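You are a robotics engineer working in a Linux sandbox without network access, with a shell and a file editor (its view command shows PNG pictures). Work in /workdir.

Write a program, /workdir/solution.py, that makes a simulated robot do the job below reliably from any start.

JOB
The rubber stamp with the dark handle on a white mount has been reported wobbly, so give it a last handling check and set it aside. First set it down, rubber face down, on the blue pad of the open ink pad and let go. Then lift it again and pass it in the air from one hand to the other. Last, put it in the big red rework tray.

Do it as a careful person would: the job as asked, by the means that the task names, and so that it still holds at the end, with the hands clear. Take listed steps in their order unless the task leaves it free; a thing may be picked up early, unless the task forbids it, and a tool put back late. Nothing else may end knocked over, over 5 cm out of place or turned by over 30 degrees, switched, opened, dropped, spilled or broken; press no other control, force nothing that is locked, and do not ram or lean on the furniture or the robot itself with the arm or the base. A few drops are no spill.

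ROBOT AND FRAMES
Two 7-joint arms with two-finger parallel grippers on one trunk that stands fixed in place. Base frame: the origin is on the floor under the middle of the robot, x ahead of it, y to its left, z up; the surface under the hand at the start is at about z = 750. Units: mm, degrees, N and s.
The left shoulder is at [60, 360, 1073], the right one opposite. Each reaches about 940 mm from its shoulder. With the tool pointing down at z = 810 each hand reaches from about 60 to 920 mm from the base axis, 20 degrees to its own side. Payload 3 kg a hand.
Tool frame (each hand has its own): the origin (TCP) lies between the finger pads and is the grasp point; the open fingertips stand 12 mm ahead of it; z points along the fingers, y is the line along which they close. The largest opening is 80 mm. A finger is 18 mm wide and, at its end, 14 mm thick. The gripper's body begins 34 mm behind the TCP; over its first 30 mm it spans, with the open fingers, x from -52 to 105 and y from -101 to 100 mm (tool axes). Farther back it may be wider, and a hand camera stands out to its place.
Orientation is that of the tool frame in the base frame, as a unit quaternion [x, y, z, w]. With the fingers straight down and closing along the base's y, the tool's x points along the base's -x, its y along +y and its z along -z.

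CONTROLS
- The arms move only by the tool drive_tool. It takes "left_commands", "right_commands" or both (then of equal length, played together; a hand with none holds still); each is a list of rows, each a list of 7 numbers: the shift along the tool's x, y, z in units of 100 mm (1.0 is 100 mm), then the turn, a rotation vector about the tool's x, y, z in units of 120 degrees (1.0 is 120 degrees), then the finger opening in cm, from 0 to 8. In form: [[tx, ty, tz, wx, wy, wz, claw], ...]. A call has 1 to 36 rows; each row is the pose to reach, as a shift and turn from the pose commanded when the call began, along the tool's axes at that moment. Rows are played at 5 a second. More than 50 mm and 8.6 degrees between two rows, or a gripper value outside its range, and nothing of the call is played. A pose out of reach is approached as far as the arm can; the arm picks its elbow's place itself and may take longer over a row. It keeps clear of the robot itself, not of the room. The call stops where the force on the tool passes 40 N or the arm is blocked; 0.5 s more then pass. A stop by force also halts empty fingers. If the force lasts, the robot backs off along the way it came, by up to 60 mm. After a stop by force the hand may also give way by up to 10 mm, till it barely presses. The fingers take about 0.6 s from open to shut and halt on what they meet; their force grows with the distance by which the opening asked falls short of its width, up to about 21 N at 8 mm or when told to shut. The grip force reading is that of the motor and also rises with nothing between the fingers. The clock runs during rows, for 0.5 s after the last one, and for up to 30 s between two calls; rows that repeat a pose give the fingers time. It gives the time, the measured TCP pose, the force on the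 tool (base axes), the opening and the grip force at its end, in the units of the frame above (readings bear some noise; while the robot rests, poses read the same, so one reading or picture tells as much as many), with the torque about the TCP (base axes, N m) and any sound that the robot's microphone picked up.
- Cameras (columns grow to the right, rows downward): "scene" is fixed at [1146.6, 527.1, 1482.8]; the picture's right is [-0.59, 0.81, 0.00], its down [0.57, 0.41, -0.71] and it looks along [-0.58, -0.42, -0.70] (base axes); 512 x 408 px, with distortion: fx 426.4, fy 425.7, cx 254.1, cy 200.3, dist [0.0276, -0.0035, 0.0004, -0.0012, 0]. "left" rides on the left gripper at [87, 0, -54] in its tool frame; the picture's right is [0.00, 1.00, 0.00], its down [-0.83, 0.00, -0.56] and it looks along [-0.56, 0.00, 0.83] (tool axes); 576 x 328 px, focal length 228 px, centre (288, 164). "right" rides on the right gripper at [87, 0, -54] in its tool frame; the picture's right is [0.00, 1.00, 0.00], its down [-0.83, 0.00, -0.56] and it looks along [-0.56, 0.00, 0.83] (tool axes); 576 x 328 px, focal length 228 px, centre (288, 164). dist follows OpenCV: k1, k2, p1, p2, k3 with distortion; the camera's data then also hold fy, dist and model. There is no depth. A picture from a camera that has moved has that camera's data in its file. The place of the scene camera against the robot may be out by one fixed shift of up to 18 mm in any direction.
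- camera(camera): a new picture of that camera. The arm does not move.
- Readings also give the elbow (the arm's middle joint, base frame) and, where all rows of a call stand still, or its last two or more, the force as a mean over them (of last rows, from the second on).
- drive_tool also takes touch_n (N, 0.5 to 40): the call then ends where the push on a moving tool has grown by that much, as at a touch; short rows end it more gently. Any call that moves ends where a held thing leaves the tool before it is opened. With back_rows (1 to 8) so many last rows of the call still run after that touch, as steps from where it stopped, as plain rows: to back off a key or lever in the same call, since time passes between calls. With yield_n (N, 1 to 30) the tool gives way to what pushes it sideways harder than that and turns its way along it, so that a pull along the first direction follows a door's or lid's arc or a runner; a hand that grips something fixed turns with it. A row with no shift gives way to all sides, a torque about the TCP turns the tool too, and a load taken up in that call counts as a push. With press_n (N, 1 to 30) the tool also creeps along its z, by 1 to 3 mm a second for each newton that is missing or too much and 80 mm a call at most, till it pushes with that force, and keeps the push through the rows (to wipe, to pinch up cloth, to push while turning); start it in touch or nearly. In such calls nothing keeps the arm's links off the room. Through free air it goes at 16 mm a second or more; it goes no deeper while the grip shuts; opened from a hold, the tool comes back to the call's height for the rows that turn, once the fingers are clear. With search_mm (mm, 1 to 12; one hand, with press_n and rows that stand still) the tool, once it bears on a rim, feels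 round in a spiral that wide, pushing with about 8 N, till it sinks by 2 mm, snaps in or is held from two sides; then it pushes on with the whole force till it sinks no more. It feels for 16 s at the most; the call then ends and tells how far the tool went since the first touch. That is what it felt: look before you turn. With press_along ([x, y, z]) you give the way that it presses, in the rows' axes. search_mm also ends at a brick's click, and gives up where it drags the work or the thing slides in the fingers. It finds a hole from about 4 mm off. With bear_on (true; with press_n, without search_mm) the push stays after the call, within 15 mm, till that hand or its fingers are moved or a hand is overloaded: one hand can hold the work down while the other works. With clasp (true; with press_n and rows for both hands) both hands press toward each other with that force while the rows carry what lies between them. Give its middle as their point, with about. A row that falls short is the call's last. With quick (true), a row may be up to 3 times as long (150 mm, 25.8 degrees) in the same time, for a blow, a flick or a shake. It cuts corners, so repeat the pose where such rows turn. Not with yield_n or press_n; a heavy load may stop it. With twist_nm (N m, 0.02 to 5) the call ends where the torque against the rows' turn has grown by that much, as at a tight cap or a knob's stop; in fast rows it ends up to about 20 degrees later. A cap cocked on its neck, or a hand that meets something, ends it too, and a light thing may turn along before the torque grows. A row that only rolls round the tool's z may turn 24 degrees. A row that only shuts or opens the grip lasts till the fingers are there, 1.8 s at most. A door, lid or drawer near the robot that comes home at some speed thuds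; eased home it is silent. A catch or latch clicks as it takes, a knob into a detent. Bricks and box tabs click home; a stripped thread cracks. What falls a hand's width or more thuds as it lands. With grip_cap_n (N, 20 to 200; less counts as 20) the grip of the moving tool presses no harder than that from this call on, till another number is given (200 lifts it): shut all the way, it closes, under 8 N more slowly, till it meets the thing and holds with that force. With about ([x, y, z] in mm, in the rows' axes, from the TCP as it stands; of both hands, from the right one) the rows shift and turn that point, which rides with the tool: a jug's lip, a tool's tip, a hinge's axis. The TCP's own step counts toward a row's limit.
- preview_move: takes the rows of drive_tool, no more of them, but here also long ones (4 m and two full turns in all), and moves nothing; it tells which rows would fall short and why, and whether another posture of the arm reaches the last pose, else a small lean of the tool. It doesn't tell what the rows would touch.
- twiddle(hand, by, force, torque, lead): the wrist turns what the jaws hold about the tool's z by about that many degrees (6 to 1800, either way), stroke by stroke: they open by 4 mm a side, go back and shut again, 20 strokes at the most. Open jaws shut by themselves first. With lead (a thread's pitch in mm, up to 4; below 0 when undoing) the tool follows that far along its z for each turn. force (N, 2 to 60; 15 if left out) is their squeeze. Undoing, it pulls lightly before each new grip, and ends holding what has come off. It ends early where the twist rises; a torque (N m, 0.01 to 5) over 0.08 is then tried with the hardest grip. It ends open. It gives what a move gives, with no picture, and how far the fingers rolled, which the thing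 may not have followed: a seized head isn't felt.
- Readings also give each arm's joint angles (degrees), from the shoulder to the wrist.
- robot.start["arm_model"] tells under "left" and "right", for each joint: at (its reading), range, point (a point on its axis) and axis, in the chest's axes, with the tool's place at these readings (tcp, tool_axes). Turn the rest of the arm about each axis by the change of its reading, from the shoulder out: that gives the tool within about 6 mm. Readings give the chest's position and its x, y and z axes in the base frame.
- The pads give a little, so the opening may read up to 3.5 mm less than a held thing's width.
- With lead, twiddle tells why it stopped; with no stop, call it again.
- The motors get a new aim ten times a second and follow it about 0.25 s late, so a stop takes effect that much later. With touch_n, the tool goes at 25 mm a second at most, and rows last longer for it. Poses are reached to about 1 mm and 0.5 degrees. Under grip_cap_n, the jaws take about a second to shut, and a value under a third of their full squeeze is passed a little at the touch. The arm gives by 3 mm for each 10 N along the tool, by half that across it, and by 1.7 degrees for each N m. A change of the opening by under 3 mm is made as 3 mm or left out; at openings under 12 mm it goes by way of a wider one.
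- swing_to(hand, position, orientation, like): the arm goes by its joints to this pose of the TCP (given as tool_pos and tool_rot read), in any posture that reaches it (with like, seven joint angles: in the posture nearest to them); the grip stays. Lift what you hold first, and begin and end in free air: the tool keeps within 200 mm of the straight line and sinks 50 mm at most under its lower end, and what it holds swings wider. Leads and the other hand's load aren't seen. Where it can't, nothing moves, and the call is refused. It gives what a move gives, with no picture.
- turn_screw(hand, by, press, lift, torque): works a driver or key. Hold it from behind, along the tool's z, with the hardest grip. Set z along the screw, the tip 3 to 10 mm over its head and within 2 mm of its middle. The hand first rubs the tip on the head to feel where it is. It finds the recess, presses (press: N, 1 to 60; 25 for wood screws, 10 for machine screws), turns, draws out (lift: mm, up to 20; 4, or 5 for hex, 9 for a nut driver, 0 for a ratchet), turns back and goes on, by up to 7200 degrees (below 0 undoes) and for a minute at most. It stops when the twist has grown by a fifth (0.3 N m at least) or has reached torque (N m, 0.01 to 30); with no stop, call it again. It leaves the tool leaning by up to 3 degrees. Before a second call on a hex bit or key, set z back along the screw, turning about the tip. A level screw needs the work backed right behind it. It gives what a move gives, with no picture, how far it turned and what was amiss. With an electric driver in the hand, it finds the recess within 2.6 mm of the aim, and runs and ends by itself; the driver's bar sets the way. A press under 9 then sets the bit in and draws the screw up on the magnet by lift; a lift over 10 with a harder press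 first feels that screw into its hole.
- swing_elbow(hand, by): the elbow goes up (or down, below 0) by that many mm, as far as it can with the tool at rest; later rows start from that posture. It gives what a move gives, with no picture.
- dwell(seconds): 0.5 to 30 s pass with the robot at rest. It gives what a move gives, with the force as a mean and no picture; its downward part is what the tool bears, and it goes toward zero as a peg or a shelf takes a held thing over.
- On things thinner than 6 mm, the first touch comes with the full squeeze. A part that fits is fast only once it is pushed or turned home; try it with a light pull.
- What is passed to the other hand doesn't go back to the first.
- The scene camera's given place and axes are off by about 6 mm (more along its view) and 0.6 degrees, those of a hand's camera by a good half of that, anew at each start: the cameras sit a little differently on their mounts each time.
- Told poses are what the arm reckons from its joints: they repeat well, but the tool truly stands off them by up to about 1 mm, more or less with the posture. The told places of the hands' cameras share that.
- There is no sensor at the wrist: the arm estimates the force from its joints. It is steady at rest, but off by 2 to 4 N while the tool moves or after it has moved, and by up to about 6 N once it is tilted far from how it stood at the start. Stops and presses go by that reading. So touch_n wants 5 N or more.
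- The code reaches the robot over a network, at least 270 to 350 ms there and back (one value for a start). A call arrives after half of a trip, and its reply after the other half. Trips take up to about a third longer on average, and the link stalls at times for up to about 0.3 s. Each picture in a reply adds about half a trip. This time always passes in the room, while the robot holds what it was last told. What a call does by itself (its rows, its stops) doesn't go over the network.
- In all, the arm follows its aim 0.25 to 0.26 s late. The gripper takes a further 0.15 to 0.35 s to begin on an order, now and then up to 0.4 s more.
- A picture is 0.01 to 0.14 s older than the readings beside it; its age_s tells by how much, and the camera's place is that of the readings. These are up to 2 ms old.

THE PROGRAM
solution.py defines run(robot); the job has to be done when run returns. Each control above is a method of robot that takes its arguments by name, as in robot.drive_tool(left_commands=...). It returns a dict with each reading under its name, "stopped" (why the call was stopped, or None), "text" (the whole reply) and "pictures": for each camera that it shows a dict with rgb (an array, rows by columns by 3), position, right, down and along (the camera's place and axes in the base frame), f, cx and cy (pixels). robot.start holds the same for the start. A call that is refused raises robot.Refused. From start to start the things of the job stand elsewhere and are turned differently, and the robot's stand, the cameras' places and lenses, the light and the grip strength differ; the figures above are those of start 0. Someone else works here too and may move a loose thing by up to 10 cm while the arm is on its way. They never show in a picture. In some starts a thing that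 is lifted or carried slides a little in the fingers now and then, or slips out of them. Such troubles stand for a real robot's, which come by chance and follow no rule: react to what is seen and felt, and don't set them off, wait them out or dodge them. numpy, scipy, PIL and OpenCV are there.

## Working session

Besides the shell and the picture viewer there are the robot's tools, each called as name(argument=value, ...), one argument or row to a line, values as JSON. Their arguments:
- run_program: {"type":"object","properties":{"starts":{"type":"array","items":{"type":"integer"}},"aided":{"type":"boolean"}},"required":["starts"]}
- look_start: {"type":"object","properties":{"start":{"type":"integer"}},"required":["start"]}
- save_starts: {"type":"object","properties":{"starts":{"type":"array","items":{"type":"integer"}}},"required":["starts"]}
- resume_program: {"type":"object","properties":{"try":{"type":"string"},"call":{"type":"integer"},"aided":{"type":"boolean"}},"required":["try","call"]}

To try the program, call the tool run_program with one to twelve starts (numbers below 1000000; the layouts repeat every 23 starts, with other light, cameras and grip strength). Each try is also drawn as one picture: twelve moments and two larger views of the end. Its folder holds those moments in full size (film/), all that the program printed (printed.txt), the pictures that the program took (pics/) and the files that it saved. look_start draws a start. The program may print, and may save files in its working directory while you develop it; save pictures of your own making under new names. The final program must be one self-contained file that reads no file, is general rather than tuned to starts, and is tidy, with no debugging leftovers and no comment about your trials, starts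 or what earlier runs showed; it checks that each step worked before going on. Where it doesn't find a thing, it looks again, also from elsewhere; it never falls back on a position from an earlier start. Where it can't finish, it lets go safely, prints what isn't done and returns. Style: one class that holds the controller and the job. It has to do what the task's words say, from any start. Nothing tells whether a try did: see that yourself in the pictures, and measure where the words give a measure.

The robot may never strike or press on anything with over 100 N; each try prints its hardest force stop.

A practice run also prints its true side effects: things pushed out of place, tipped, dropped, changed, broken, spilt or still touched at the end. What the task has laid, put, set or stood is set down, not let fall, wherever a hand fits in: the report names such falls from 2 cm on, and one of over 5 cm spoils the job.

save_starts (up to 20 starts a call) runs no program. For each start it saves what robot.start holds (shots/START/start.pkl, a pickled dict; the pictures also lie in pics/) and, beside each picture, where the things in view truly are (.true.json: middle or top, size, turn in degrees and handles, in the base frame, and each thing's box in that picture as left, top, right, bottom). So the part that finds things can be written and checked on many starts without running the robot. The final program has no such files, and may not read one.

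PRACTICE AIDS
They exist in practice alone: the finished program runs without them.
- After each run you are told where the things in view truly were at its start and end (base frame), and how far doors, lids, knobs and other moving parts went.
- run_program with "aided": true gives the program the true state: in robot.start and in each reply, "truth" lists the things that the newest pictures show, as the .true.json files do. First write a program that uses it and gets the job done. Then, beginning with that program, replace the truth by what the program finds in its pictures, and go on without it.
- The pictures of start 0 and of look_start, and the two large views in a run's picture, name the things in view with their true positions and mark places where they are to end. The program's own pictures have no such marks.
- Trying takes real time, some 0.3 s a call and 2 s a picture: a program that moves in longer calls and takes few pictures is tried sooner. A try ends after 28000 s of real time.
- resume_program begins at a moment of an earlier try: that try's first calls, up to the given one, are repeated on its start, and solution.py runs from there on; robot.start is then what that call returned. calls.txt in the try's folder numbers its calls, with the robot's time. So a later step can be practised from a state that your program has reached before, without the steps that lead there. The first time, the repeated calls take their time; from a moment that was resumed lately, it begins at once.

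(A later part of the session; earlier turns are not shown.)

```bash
        sighting = None if self.inked else self.ink()
        if not self.passed:
            self.hand_over(sighting)
        self.put_away()

    def let_go(self):
        """Leaves the stamp on the bench or in the tray, and the hands clear."""
        self.draw_back()
        if self.holder:
            self.set_aside()
        for hand in SIDE:
            self.park(hand)

    def attempt(self, *steps):
        """Runs steps in turn, and tells whether they all went well."""
        try:
            for step in steps:
                step()
        except (RuntimeError, self.robot.Refused) as mishap:
            print(f"Mishap: {mishap}.")
            return False
        return True

    def run(self):
        if self.attempt(self.work) or any(self.attempt(self.draw_back, self.work) for _ in range(9)):
            print("Done: the stamp was inked, passed from hand to hand and laid in the rework tray.")
            return
        any(self.attempt(self.let_go) for _ in range(3))
        steps = {"setting the stamp on the pad": self.inked, "passing it to the other hand": self.passed,
                 "putting it in the tray": self.stowed}
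        print("Not done: " + ", ".join(step for step, done in steps.items() if not done) + ".")


def run(robot):
    StampJob(robot).run()
E
cat > hook.py <<'E'


# ======== practice hook
import pickle, functools, io, sys
_log = []
_out = open("trace.txt", "w")
def _p(*a): print(*a, file=_out); _out.flush()
np.set_printoptions(suppress=True, precision=1, linewidth=200)
def _wrap(name):
    f = getattr(StampJob, name)
    @functools.wraps(f)
    def g(self, *a, **k):
        _p(f"{self.readings['time_s']:6.1f} > {name}", *[x for x in a if isinstance(x, (str, float, int))])
        return f(self, *a, **k)
    setattr(StampJob, name, g)
for _n in "find_place examine find_stamp pick set_down set_aside bring_over ink hand_over put_away draw_back let_go".split(): _wrap(_n)
_drive = StampJob.drive
def drive(self, hand, poses, **o):
    try: return _drive(self, hand, poses, **o)
    finally:
        r = self.readings
        _p(f"{r['time_s']:6.1f}     {hand[0]} n={len(poses)} at", np.array(r[hand+'_tool_pos']), 'err', round(distance(self.tool(hand), poses[-1]), 1), 'w', r[hand+'_grip_width'], 'F', r[hand+'_wrist_force'], 'q', np.round(r[hand+'_joint angles']).astype(int), o or '', (r['stopped'] or '')[:60])
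StampJob.drive = drive
_review = StampJob.review_grip
def review(self, *m):
    v = _review(self, *m); h = self.held
    _p("         held: knob", apply(h, KNOB_MIDDLE), 'axis', np.degrees(np.arcsin(h[:2, 2])), 'x', h[:3, 0].round(2).tolist(), 'like', round(likeness([v, *m], self.tool(self.holder) @ h), 2), _err(self))
    return v
StampJob.review_grip = review
def _err(self):
    t = _truth.get('stamp')
    if not t or self.last_seen is None: return ''
    return 'TRUE-err', (apply(self.last_seen, (0, 0, 37)) - t['centre']).round(1).tolist(), round(angle(self.last_seen[:3, 2], UP) - t['tilt'], 1), 'tilt', t['tilt']
_see = StampJob.see_place
def see(self, name, view, stamp=None):
    v = without(view, [apply(stamp, c) for c in PARTS.values()]) if stamp is not None else view
    o, s, p = fit_box(v, name, self.places[name])
    _p("         see", name, round(o, 2), round(s, 2), None if p is None else (p[:2, 3].round().tolist(), round(heading(p))))
    return _see(self, name, view, stamp)
StampJob.see_place = see
_choose = StampJob.choose_grip
def choose(self, hand, stamp):
    c = _choose(self, hand, stamp)
    _p("         stamp", stamp[:3, 3], 'tilt', round(angle(stamp[:3, 2], UP)), _err(self), 'grip', c and (c[1], round(lean_to_stand(np.linalg.inv(c[0]) @ stamp)), round(strain(hand, c[0]), 2), round(self.obstruction(apply(c[0], hand_points(c[2]))[None])[0], 1)))
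    return c
StampJob.choose_grip = choose
_look = StampJob.look
def look(self, cam):
    v = _look(self, cam)
    _log.append({k: v[k] for k in v if k in ('rgb', 'position', 'right', 'down', 'along', 'f', 'cx', 'cy', 'fy', 'dist')} | dict(clear=v['clear'] > .5, t=self.readings['time_s'], cam=cam, last=self.last_seen, places=dict(self.places), truth=_truth.get('stamp')))
    return v
StampJob.look = look
_attempt = StampJob.attempt
_truth = {}
def run(robot):
    cam = robot.camera
    def camera(**k):
        o = cam(**k)
        t = [t for t in o.get('truth', []) if t['name'] == 'rubber stamp']
        _truth['stamp'] = t[0] if t else None
        return o
    robot.camera = camera
    job = StampJob(robot)
    try:
        if 'scenario' in globals(): scenario(job)
        job.run()
    finally: pickle.dump(_log, open('log.pkl', 'wb'))
E
cat main.py hook.py > solution.py; python3 -c "import solution"; rm -f trace.txt
```

```text
(no output)
```

run_program(
  starts=[1,0],
  aided=true,
)

```text
start 1: the program ran to its end; ended at 100 s after 58 calls; force stops 0; side effects: none; picture: runs/007_start1/film.png
truly, at the start (base frame, mm): rubber stamp middle [622.0, -242.0, 787.0], turned 12.0 degrees; ink pad top [463.0, -11.0, 764.0], turned 97.0 degrees; rework tray middle [505.0, 323.0, 785.0], turned -10.0 degrees; bench brush middle [650.0, -380.0, 767.0], turned -90.0 degrees; marker pen middle [710.0, -130.0, 759.0], turned -172.0 degrees; flux cleaner wick pot middle [840.0, -250.0, 799.0], turned 180.0 degrees; parts scale tare button middle [644.0, -35.0, 769.0], slid to -0.0 (shut 0.0, open 2.0); lot book middle [655.0, -520.0, 753.0], turned -90.0 degrees; parts scale middle [730.0, 20.0, 759.0], turned -90.0 degrees; ink pad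 middle [427.0, -15.0, 758.0], turned 97.0 degrees
truly, at the end (base frame, mm): rubber stamp middle [500.0, 297.0, 767.0], turned -9.0 degrees; ink pad top [463.0, -11.0, 764.0], turned 97.0 degrees; rework tray middle [505.0, 323.0, 785.0], turned -10.0 degrees; bench brush middle [650.0, -380.0, 767.0], turned -90.0 degrees; ink pad middle [427.0, -15.0, 758.0], turned 97.0 degrees; lot book middle [655.0, -520.0, 753.0], turned -90.0 degrees; parts scale middle [730.0, 20.0, 759.0], turned -90.0 degrees; parts scale tare button middle [644.0, -35.0, 769.0], slid to -0.0 (shut 0.0, open 2.0)
truly, parts that move: parts scale tare button slides from 0 (shut) to 2 (open) mm: -0 at the start, -0 to -0 on the way, -0 at the end
Done: the stamp was inked, passed from hand to hand and laid in the rework tray.

start 0: the program ran to its end; ended at 227 s after 131 calls; force stops 0; side effects: none; picture: runs/007_start0/film.png
truly, at the start (base frame, mm): rubber stamp middle [634.0, -235.0, 787.0], turned -149.0 degrees; ink pad top [509.0, 40.0, 764.0], turned 8.0 degrees; rework tray middle [610.0, 330.0, 785.0], turned 180.0 degrees; ink pad middle [504.0, 76.0, 758.0], turned 8.0 degrees; bench brush middle [700.0, -330.0, 767.0], turned -90.0 degrees; parts scale tare button middle [694.0, 15.0, 769.0], slid to -0.0 (shut 0.0, open 2.0); marker pen middle [760.0, -80.0, 759.0], turned -172.0 degrees; parts scale middle [780.0, 70.0, 759.0], turned -90.0 degrees; flux cleaner wick pot middle [890.0, -200.0, 799.0], turned 180.0 degrees
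truly, at the end (base frame, mm): rubber stamp middle [619.0, 305.0, 767.0], turned -7.0 degrees; ink pad top [509.0, 40.0, 764.0], turned 8.0 degrees; rework tray middle [610.0, 330.0, 785.0], turned 180.0 degrees; ink pad middle [504.0, 76.0, 758.0], turned 8.0 degrees; parts scale middle [780.0, 70.0, 759.0], turned -90.0 degrees; parts scale tare button middle [694.0, 15.0, 769.0], slid to -0.0 (shut 0.0, open 2.0); bench brush middle [700.0, -330.0, 767.0], turned -90.0 degrees; lot book middle [705.0, -470.0, 753.0], turned -90.0 degrees
truly, parts that move: parts scale tare button slides from 0 (shut) to 2 (open) mm: -0 at the start, -0 to -0 on the way, -0 at the end
Mishap: the stamp has slid in the fingers.
Done: the stamp was inked, passed from hand to hand and laid in the rework tray.
```

```bash
cd /workdir && ls runs && cat runs/007_start0/trace.txt | cut -c1-220 | head -200
```

```text
003_start0
004_start1
004_start2
004_start3
004_start4
004_start5
004_start6
005_start1
005_start2
005_start3
005_start4
005_start5
006_start11
006_start13
006_start18
006_start4
006_start7
006_start9
007_start0
007_start1
   3.0     r n=7 at [ 451.4 -399.3 1079.8] err 1.6 w 79.9 F [-0.4, -0.2, -0.6] q [  2 -28  -7 145  -4  63  -3]  
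   3.0 > find_place tray left
   5.3     l n=4 at [ 607.6  331.1 1070.2] err 0.5 w 79.9 F [-0.6, -0.3, 0.0] q [ 5 15 -2 96  0 93  0]  
         see tray 0.97 0.94 ([611.0, 330.0], 180)
   7.8     l n=4 at [ 448.  400. 1080.] err 2.0 w 79.9 F [0.8, 0.6, 1.3] q [  1 -28  -6 146  -3  62  -3]  
   7.8 > ink
   7.8 > pick right
   7.8 > find_stamp right
  10.6     r n=6 at [ 520.8 -211.9 1070.6] err 2.1 w 79.9 F [1.4, 0.3, 0.4] q [ 12   4   6 111   0  89   0]  
         see ink pad 0.97 1.0 ([506.0, 41.0], 8)
  10.6 > examine right
  14.7     r n=8 at [ 633.9 -233.3  899.9] err 0.8 w 79.9 F [0.7, -0.1, 0.0] q [ 12  20   1 119  -1  41  31]  
  18.2     r n=10 at [ 633.6 -235.9  900. ] err 0.4 w 79.9 F [0.7, 1.1, -1.7] q [  1  20  11 119  -6  41 -36]  
         stamp [ 633.5 -235.5  748.2] tilt 0 ('TRUE-err', [-0.3, -0.4, -1.8], np.float64(0.3), 'tilt', 0) grip (25.5, 0, np.float64(0.46), np.float64(0.3))
  21.9     r n=10 at [ 634.7 -234.3  861.1] err 1.3 w 60.0 F [0.6, 0.5, 0.2] q [ -9  26  22 118 -15  38 -99]  
  25.4     r n=11 at [ 633.9 -235.3  807.7] err 0.5 w 60.0 F [1.2, 0.3, -0.1] q [ -7  33  19 118 -19  33 -97] {'touch_n': 7} 
  27.5     r n=2 at [ 633.9 -235.4  807.8] err 0.1 w 25.2 F [1.4, 0.0, -0.1] q [ -7  33  19 118 -19  33 -97]  
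  29.0     r n=3 at [ 633.4 -235.6  851.6] err 1.3 w 25.7 F [0.7, -0.2, -0.8] q [ -9  27  21 119 -16  37 -99]  
         held: knob [-3.1 -0.2 10.3] axis [-2.4 -0. ] x [0.0, -1.0, 0.0] like 0.67 ('TRUE-err', [-1.8, 1.3, -3.2], np.float64(2.2), 'tilt', 0)
  29.0 > set_aside
  30.8     r n=1 at [ 633.5 -235.5  866.8] err 1.1 w 25.7 F [0.0, 0.2, -1.0] q [-10  25  22 119 -15  39 -99]  
  35.8     r n=21 at [ 540.2 -220.8  865.3] err 0.9 w 25.2 F [2.2, -0.5, -0.7] q [ 17  12  -1 139  -3  27  48]  
         held: knob [-2.5  0.3 11.4] axis [-1.8 -2.6] x [0.03, -1.0, 0.04] like 0.65 ('TRUE-err', [1.8, -1.1, -1.4], np.float64(-1.0), 'tilt', 4)
  35.8 > set_down 750.0
  37.4     r n=1 at [ 539.9 -219.5  852.2] err 0.5 w 25.2 F [1.1, 0.3, 0.0] q [ 17  14  -1 138  -4  26  48]  
  39.5     r n=6 at [ 539.6 -219.7  826.6] err 0.7 w 25.2 F [0.5, -0.5, -0.7] q [ 17  18  -1 138  -4  22  49] {'touch_n': 6} 
  41.8     r n=9 at [ 540.4 -220.1  820.6] err 4.5 w 25.2 F [1.1, -0.1, 0.1] q [ 17  19  -1 138  -4  21  49] {'touch_n': 5} stopped in row 7 (right hand): the force on the tool changed
  43.4     r n=2 at [ 540.4 -220.1  820.6] err 0.0 w 49.2 F [0.9, 0.0, -0.3] q [ 17  19  -1 138  -4  21  49]  
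  45.0     r n=4 at [ 538.8 -219.5  875.4] err 0.5 w 49.2 F [0.6, 0.9, -1.1] q [ 17  10  -1 139  -3  29  48]  
  47.2     r n=7 at [ 540.  -219.3  950. ] err 0.7 w 49.2 F [0.4, -0.3, -2.1] q [ 14   2   3 136  -1  42   0]  
  47.2 > pick right
  47.2 > find_stamp right
  49.0     r n=4 at [ 544.7 -219.2 1070.9] err 1.0 w 79.9 F [1.1, 0.7, 1.0] q [ 13   8   3 106   0  90   0]  
         see ink pad 0.99 1.0 ([505.0, 42.0], 8)
  49.0 > examine right
  52.9     r n=8 at [ 542.2 -217.9  898.8] err 1.7 w 79.9 F [0.8, 0.0, 0.2] q [ 15   8   2 136  -1  35  31]  
  56.6     r n=10 at [ 544.4 -218.3  900. ] err 0.3 w 79.9 F [0.8, 0.0, -0.5] q [  8   9   8 136  -2  35 -39]  
         stamp [ 544.1 -218.7  748.8] tilt 0 ('TRUE-err', [-0.8, -0.5, -1.2], np.float64(0.3), 'tilt', 0) grip (25.5, 0, np.float64(0.62), np.float64(0.0))
  61.1     r n=13 at [ 544.4 -218.4  862.8] err 0.5 w 60.0 F [1.5, 0.8, 0.5] q [  -2   14   18  136   -9   31 -126]  
  65.0     r n=12 at [ 543.6 -218.9  807.3] err 0.6 w 60.0 F [1.2, -0.7, -0.2] q [   0   22   15  136  -14   23 -122] {'touch_n': 7} 
  67.3     r n=2 at [ 543.7 -218.8  807.5] err 0.2 w 25.7 F [1.1, -0.3, -0.3] q [   0   22   15  136  -14   23 -122]  
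  68.7     r n=3 at [ 544.1 -218.8  852. ] err 0.6 w 25.4 F [1.3, 0.2, -2.5] q [  -3   16   18  137  -10   29 -125]  
         held: knob [-1.6  0.  15. ] axis [-0.8  3.2] x [-0.01, -1.0, -0.06] like 0.57 ('TRUE-err', [-2.2, -0.1, -2.5], np.float64(0.4), 'tilt', 3)
  68.7 > set_aside
  70.4     r n=1 at [ 543.9 -218.7  871.3] err 0.2 w 25.0 F [0.4, -1.1, -1.6] q [  -4   13   19  137   -8   31 -126]  
  75.6     r n=22 at [ 540.7 -220.2  871.9] err 0.5 w 25.0 F [0.7, 0.4, -2.1] q [ 17  12  -1 138  -1  30  31]  
  76.8     r n=2 at [ 540.  -219.5  872.3] err 0.6 w 25.0 F [-0.1, -0.1, 0.2] q [ 19  11  -3 138   0  30  45]  
         held: knob [-1.4 -0.4 14.8] axis [-0.7  3.3] x [-0.01, -1.0, -0.06] like 0.64 ('TRUE-err', [0.8, -0.8, -1.9], np.float64(0.2), 'tilt', 3)
  76.8 > set_down 750.0
  78.3     r n=1 at [ 540.  -220.1  855.9] err 0.1 w 25.0 F [-0.1, -0.9, -0.7] q [ 19  14  -3 138   0  28  46]  
  80.4     r n=6 at [ 540.  -220.1  830.8] err 0.1 w 25.0 F [1.0, -0.2, -1.9] q [ 21  17  -4 138   2  24  44] {'touch_n': 6} 
  83.1     r n=10 at [ 540.3 -219.8  824. ] err 4.2 w 25.0 F [0.5, 0.3, -0.2] q [ 21  18  -4 138   2  23  44] {'touch_n': 5} stopped in row 8 (right hand): the force on the tool changed
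  84.7     r n=2 at [ 539.2 -220.5  824.1] err 1.3 w 49.0 F [0.5, 0.4, -0.8] q [ 21  18  -4 138   2  23  44]  
  86.3     r n=4 at [ 539.3 -220.7  879. ] err 0.7 w 49.0 F [1.6, 0.0, -1.1] q [ 21  10  -5 138   1  31  45]  
  88.6     r n=7 at [ 541.3 -219.6  950.3] err 1.4 w 49.0 F [0.8, -0.4, -0.1] q [ 18   2  -2 135   0  43   0]  
  88.6 > pick right
  88.6 > find_stamp right
  90.2     r n=4 at [ 539.6 -223.5 1069.7] err 0.8 w 79.9 F [1.7, -0.1, -0.5] q [ 17   7  -1 108   0  90   0]  
         see ink pad 0.99 1.0 ([505.0, 41.0], 8)
  90.2 > examine right
  93.7     r n=8 at [ 538.1 -221.6  899.7] err 0.6 w 79.9 F [0.8, 0.8, -0.6] q [ 18   8  -2 138   1  35  29]  
  97.2     r n=10 at [ 539.4 -223.   900.1] err 0.1 w 79.9 F [1.0, 0.2, -1.6] q [ 12   8   4 138  -1  35 -39]  
         stamp [ 539.5 -223.   748.4] tilt 0 ('TRUE-err', [-0.2, 0.0, -1.6], np.float64(0.4), 'tilt', 0) grip (25.5, 0, np.float64(0.64), np.float64(0.0))
 101.5     r n=12 at [ 540.5 -222.7  862.1] err 0.3 w 60.0 F [1.5, -0.1, -1.3] q [ 21  13  -4 137   2  30  43]  
 105.2     r n=12 at [ 540.  -222.6  807.3] err 0.4 w 60.0 F [1.4, 0.7, -0.1] q [ 20  21  -4 137   3  23  42] {'touch_n': 7} 
 107.3     r n=2 at [ 539.9 -222.6  807.3] err 0.1 w 25.7 F [1.4, 0.7, -0.2] q [ 20  21  -4 137   3  23  42]  
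 108.7     r n=3 at [ 539.6 -222.9  851.5] err 0.9 w 25.7 F [2.1, 1.2, -1.6] q [ 20  14  -4 138   2  29  42]  
         held: knob [-2.6  0.  -0.8] axis [-1.9  0.2] x [-0.0, 1.0, 0.0] like 0.64 ('TRUE-err', [1.1, -0.9, -2.2], np.float64(2.1), 'tilt', 0)
 108.7 > bring_over ink pad 47
 113.7     r n=18 at [506.6  38.3 856.8] err 1.5 w 25.7 F [1.2, -0.1, -1.1] q [ 21  28  21 117 -13  36 -48]  
         held: knob [-2.1 -0.2 -0.6] axis [-1.7  0.3] x [-0.0, 1.0, 0.01] like 0.59 ('TRUE-err', [-0.5, 0.5, -2.0], np.float64(-1.5), 'tilt', 2)
         see ink pad 0.97 0.78 ([508.0, 39.0], 8)
 113.7 > set_down 764.0
 116.6     r n=6 at [509.   37.7 828.2] err 0.8 w 25.7 F [0.4, 0.3, -0.1] q [ 22  31  19 116 -15  34 -48] {'touch_n': 6} 
 119.2     r n=10 at [508.7  37.  821.6] err 4.8 w 25.7 F [1.1, 0.3, 0.1] q [ 22  32  19 116 -15  34 -48] {'touch_n': 5} stopped in row 9 (right hand): the force on the tool changed
 120.8     r n=2 at [508.7  37.  821.5] err 0.1 w 49.7 F [1.2, 0.4, -0.3] q [ 22  32  19 116 -15  34 -48]  
 122.4     r n=4 at [508.2  36.  875.4] err 1.4 w 49.7 F [0.2, 0.8, -0.2] q [ 20  26  22 117 -12  39 -50]  
         see ink pad 0.93 0.63 ([508.0, 39.0], 8)
 124.2 > hand_over
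 124.2 > pick right
         stamp [508.1  39.4 761.8] tilt 0 ('TRUE-err', [-0.5, -0.0, -1.2], np.float64(0.2), 'tilt', 0) grip (25.5, 0, np.float64(0.09), np.float64(0.2))
 127.1     r n=1 at [508.8  39.  875.2] err 0.7 w 59.5 F [0.9, -0.2, -0.9] q [ 21  26  21 117 -13  39 -48]  
 130.1     r n=11 at [507.8  39.1 819.8] err 0.6 w 59.5 F [0.5, 0.7, 0.3] q [ 23  32  18 116 -16  34 -46] {'touch_n': 7} 
 132.2     r n=2 at [507.7  39.1 820. ] err 0.2 w 25.9 F [1.1, 1.0, 0.4] q [ 23  32  18 116 -16  34 -46]  
 133.6     r n=3 at [507.4  38.5 864.3] err 1.0 w 25.9 F [0.3, 0.3, -1.8] q [ 21  27  21 116 -14  39 -48]  
         held: knob [-2.  -0.  -1.8] axis [-2.5  0.6] x [-0.0, 1.0, 0.01] like 0.6 ('TRUE-err', [-0.6, 1.7, -2.4], np.float64(2.0), 'tilt', 0)
 136.7     r n=8 at [559.7 -60.2 916.1] err 1.2 w 25.9 F [0.8, 3.6, -2.3] q [ -37   33   64  130   37   21 -105]  
         held: knob [ 0.   0.1 -2.6] axis [-0.4  0.3] x [0.0, 1.0, 0.01] like 0.5 ('TRUE-err', [-1.1, 0.6, -0.1], np.float64(0.3), 'tilt', 44)
 141.8     l n=19 at [558.9  80.3 992. ] err 1.3 w 79.9 F [0.9, -0.1, 2.5] q [  31    7  -10  128   65   48 -117]  
 143.6     l n=4 at [559.9  13.8 923.3] err 0.8 w 79.9 F [0.6, -1.2, 1.8] q [  34   18   -5  123   75   42 -123]  
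         held: knob [ 2.4 -0.1 -3.7] axis [1.8 0.5] x [0.0, 1.0, 0.01] like 0.47 ('TRUE-err', [-1.2, -1.0, -0.5], np.float64(2.4), 'tilt', 44)
 147.8     l n=12 at [560.1 -27.  885.9] err 0.6 w 79.9 F [1.8, 0.0, 1.8] q [  37   26   -5  117   80   39 -124] {'touch_n': 7} 
         held: knob [ 3.2  0.3 -6.9] axis [0.3 1.8] x [-0.02, 1.0, 0.03] like 0.41 ('TRUE-err', [-1.0, -3.9, 0.8], np.float64(0.9), 'tilt', 44)
 147.8 > draw_back
 150.6     l n=4 at [559.6  22.8 935.1] err 0.9 w 79.9 F [2.0, -1.6, 2.7] q [  35   16   -8  124   74   43 -121]  
 151.6     r n=1 at [559.3 -59.3 915.9] err 0.6 w 25.9 F [1.1, 2.9, -1.5] q [ -37   33   64  130   37   21 -104]  
 158.0     l n=19 at [ 449.9  400.5 1080.9] err 1.0 w 79.9 F [1.2, -0.9, -1.2] q [  5 -28 -10 145  -5  63  -1]  
         held: knob [ 0.  -0.  -2.7] axis [-0.7  0.4] x [-0.0, 1.0, 0.01] like 0.5 ('TRUE-err', [-1.2, 1.2, -0.6], np.float64(-0.1), 'tilt', 44)
 158.0 > hand_over
 159.5     r n=1 at [560.4 -60.5 915.8] err 1.0 w 25.9 F [1.8, 2.3, -2.3] q [ -37   34   64  130   37   21 -105]  
         held: knob [-0.   0.1 -2.7] axis [-0.8  0.3] x [0.0, 1.0, 0.01] like 0.5 ('TRUE-err', [-0.5, 1.3, -0.4], np.float64(0.2), 'tilt', 44)
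 164.7     l n=19 at [561.2  80.1 989.8] err 1.0 w 79.9 F [0.9, 0.2, 3.1] q [  36    8  -16  127   65   49 -116]  
 166.4     l n=4 at [560.9  12.8 923.9] err 0.2 w 79.9 F [1.4, 0.7, 0.6] q [  41   19  -13  122   77   44 -122]  
         held: knob [ 3.6  0.  -4. ] axis [2.7 0.4] x [-0.0, 1.0, 0.01] like 0.43 ('TRUE-err', [-0.7, -0.7, -1.1], np.float64(3.6), 'tilt', 44)
 170.7     l n=12 at [560.5 -27.  884.7] err 0.4 w 79.9 F [2.1, 0.9, 1.5] q [  41   26  -10  117   82   41 -125] {'touch_n': 7} 
         held: knob [ 2.4  0.4 -6.3] axis [-0.3  1.4] x [-0.02, 1.0, 0.02] like 0.41 ('TRUE-err', [-0.4, -3.5, 0.4], np.float64(0.7), 'tilt', 44)
 172.8     l n=1 at [561.5 -30.3 886.2] err 0.8 w 79.9 F [2.6, 1.0, 1.3] q [  42   26  -10  116   80   42 -124]  
 174.9     l n=2 at [561.5 -30.2 886. ] err 0.2 w 57.6 F [2.6, 1.1, 1.3] q [  42   26  -10  116   80   42 -124]  
 176.9     r n=2 at [560.4 -60.2 915.5] err 0.1 w 69.6 F [1.7, 3.2, -1.6] q [ -37   34   64  130   37   21 -105]  
 178.8     r n=5 at [ 560.2 -138.   992.7] err 0.6 w 69.6 F [1.0, 4.0, -1.9] q [ -63   19   80  133   41   38 -107]  
 178.8 > put_away
 183.3     r n=18 at [ 451.6 -401.2 1079.2] err 2.2 w 79.7 F [1.5, 0.7, 0.0] q [-137   38  137  144  -27   68   16]  
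 183.3 > bring_over tray 92
 186.8     l n=13 at [611.  329.5 886.5] err 0.4 w 57.6 F [-0.1, 0.2, -0.1] q [  43   22  -40  126   21   39 -101]  
 187.9     l n=1 at [611.4 329.2 858.7] err 0.8 w 57.6 F [0.9, -0.4, 0.8] q [  42   25  -38  126   25   36 -104]  
         held: knob [-49.2   1.    1.5] axis [-87.7   1.3] x [-0.02, -1.0, 0.01] like 0.35 ('TRUE-err', [0.8, -3.5, 0.1], np.float64(-0.3), 'tilt', 89)
         see tray 1.01 0.36 ([615.0, 306.0], 176)
 187.9 > find_place tray left
 190.7     l n=1 at [611.6 329.9 877. ] err 0.8 w 57.6 F [1.3, -0.5, 1.1] q [  43   23  -39  126   23   38 -103]  
 194.5     l n=15 at [ 609.8  330.8 1009.8] err 0.2 w 57.6 F [0.0, -0.4, -0.6] q [ 51  30 -57 100  21  89 -16]  
         see tray 0.99 0.63 ([614.0, 330.0], -180)
 199.2     l n=15 at [614.6 329.3 876.1] err 0.7 w 57.6 F [1.2, -1.7, 1.1] q [  44   24  -40  126   22   38 -101]  
 200.2     l n=1 at [614.5 329.7 858.9] err 0.2 w 57.6 F [0.7, -0.6, 2.5] q [  42   26  -38  125   24   36 -102]  
         held: knob [-47.4   0.9  -6.6] axis [-78.8   0.9] x [-0.02, -1.0, 0.0] like 0.44 ('TRUE-err', [1.1, -1.7, 4.3], np.float64(-10.2), 'tilt', 91)
         see tray 1.02 0.35 ([618.0, 310.0], 175)
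 200.2 > find_place tray left
 202.9     l n=1 at [614.4 330.6 868.8] err 1.0 w 57.6 F [0.6, 0.1, 0.4] q [  42   25  -39  125   22   38 -102]  
 206.7     l n=15 at [ 609.5  330.1 1009.8] err 0.8 w 57.6 F [-0.1, 0.8, -0.6] q [ 52  30 -58 100  21  88 -16]  
         see tray 0.99 0.63 ([614.0, 330.0], -180)
 211.4     l n=15 at [613.4 330.8 867.6] err 1.0 w 57.6 F [0.9, -0.4, 0.4] q [ 48  27 -43 126  12  37 -91]  
 212.7     l n=1 at [614.3 329.3 858.8] err 1.1 w 57.6 F [-0.8, 0.2, 0.0] q [ 48  28 -42 125  12  36 -91]  
         held: knob [-47.5   0.7  -6.2] axis [-79.   1.] x [-0.02, -1.0, 0.01] like 0.42 ('TRUE-err', [-0.2, -2.0, 3.7], np.float64(-9.7), 'tilt', 100)
         see tray 1.02 0.29 ([623.0, 329.0], 173)
 212.7 > set_down 753.5
 214.8     l n=2 at [622.8 329.5 858.3] err 0.8 w 57.6 F [0.8, -0.2, 0.3] q [ 45  28 -39 125  11  34 -98]  
 216.3     l n=3 at [622.4 329.3 800.7] err 1.0 w 57.6 F [1.3, -0.5, 0.3] q [  41   35  -34  123   17   28 -101]  
 218.6     l n=6 at [623.1 328.7 777. ] err 2.1 w 57.6 F [1.3, 0.5, 2.2] q [  39   38  -31  122   18   26 -102] {'touch_n': 6} stopped in row 6 (left hand): the force on the tool changed 
 221.7     l n=11 at [623.  327.7 768.5] err 4.7 w 57.6 F [1.6, -2.2, -1.0] q [  38   39  -30  122   19   25 -101] {'touch_n': 5} stopped in row 11 (left hand): the force on the tool changed
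 223.1     l n=2 at [622.7 328.2 768.7] err 0.6 w 79.7 F [1.9, -1.9, -0.7] q [  38   39  -31  122   18   25 -101]  
 224.7     l n=4 at [621.8 322.2 823.1] err 0.3 w 79.7 F [0.0, -0.7, 0.3] q [ 43  32 -36 124  14  31 -98]  
 226.1     l n=3 at [621.8 322.4 919.5] err 0.5 w 79.7 F [-0.4, 0.9, -0.1] q [ 51  20 -45 124   4  41 -94]  
         see tray 1.01 0.67 ([613.0, 326.0], 180)
```

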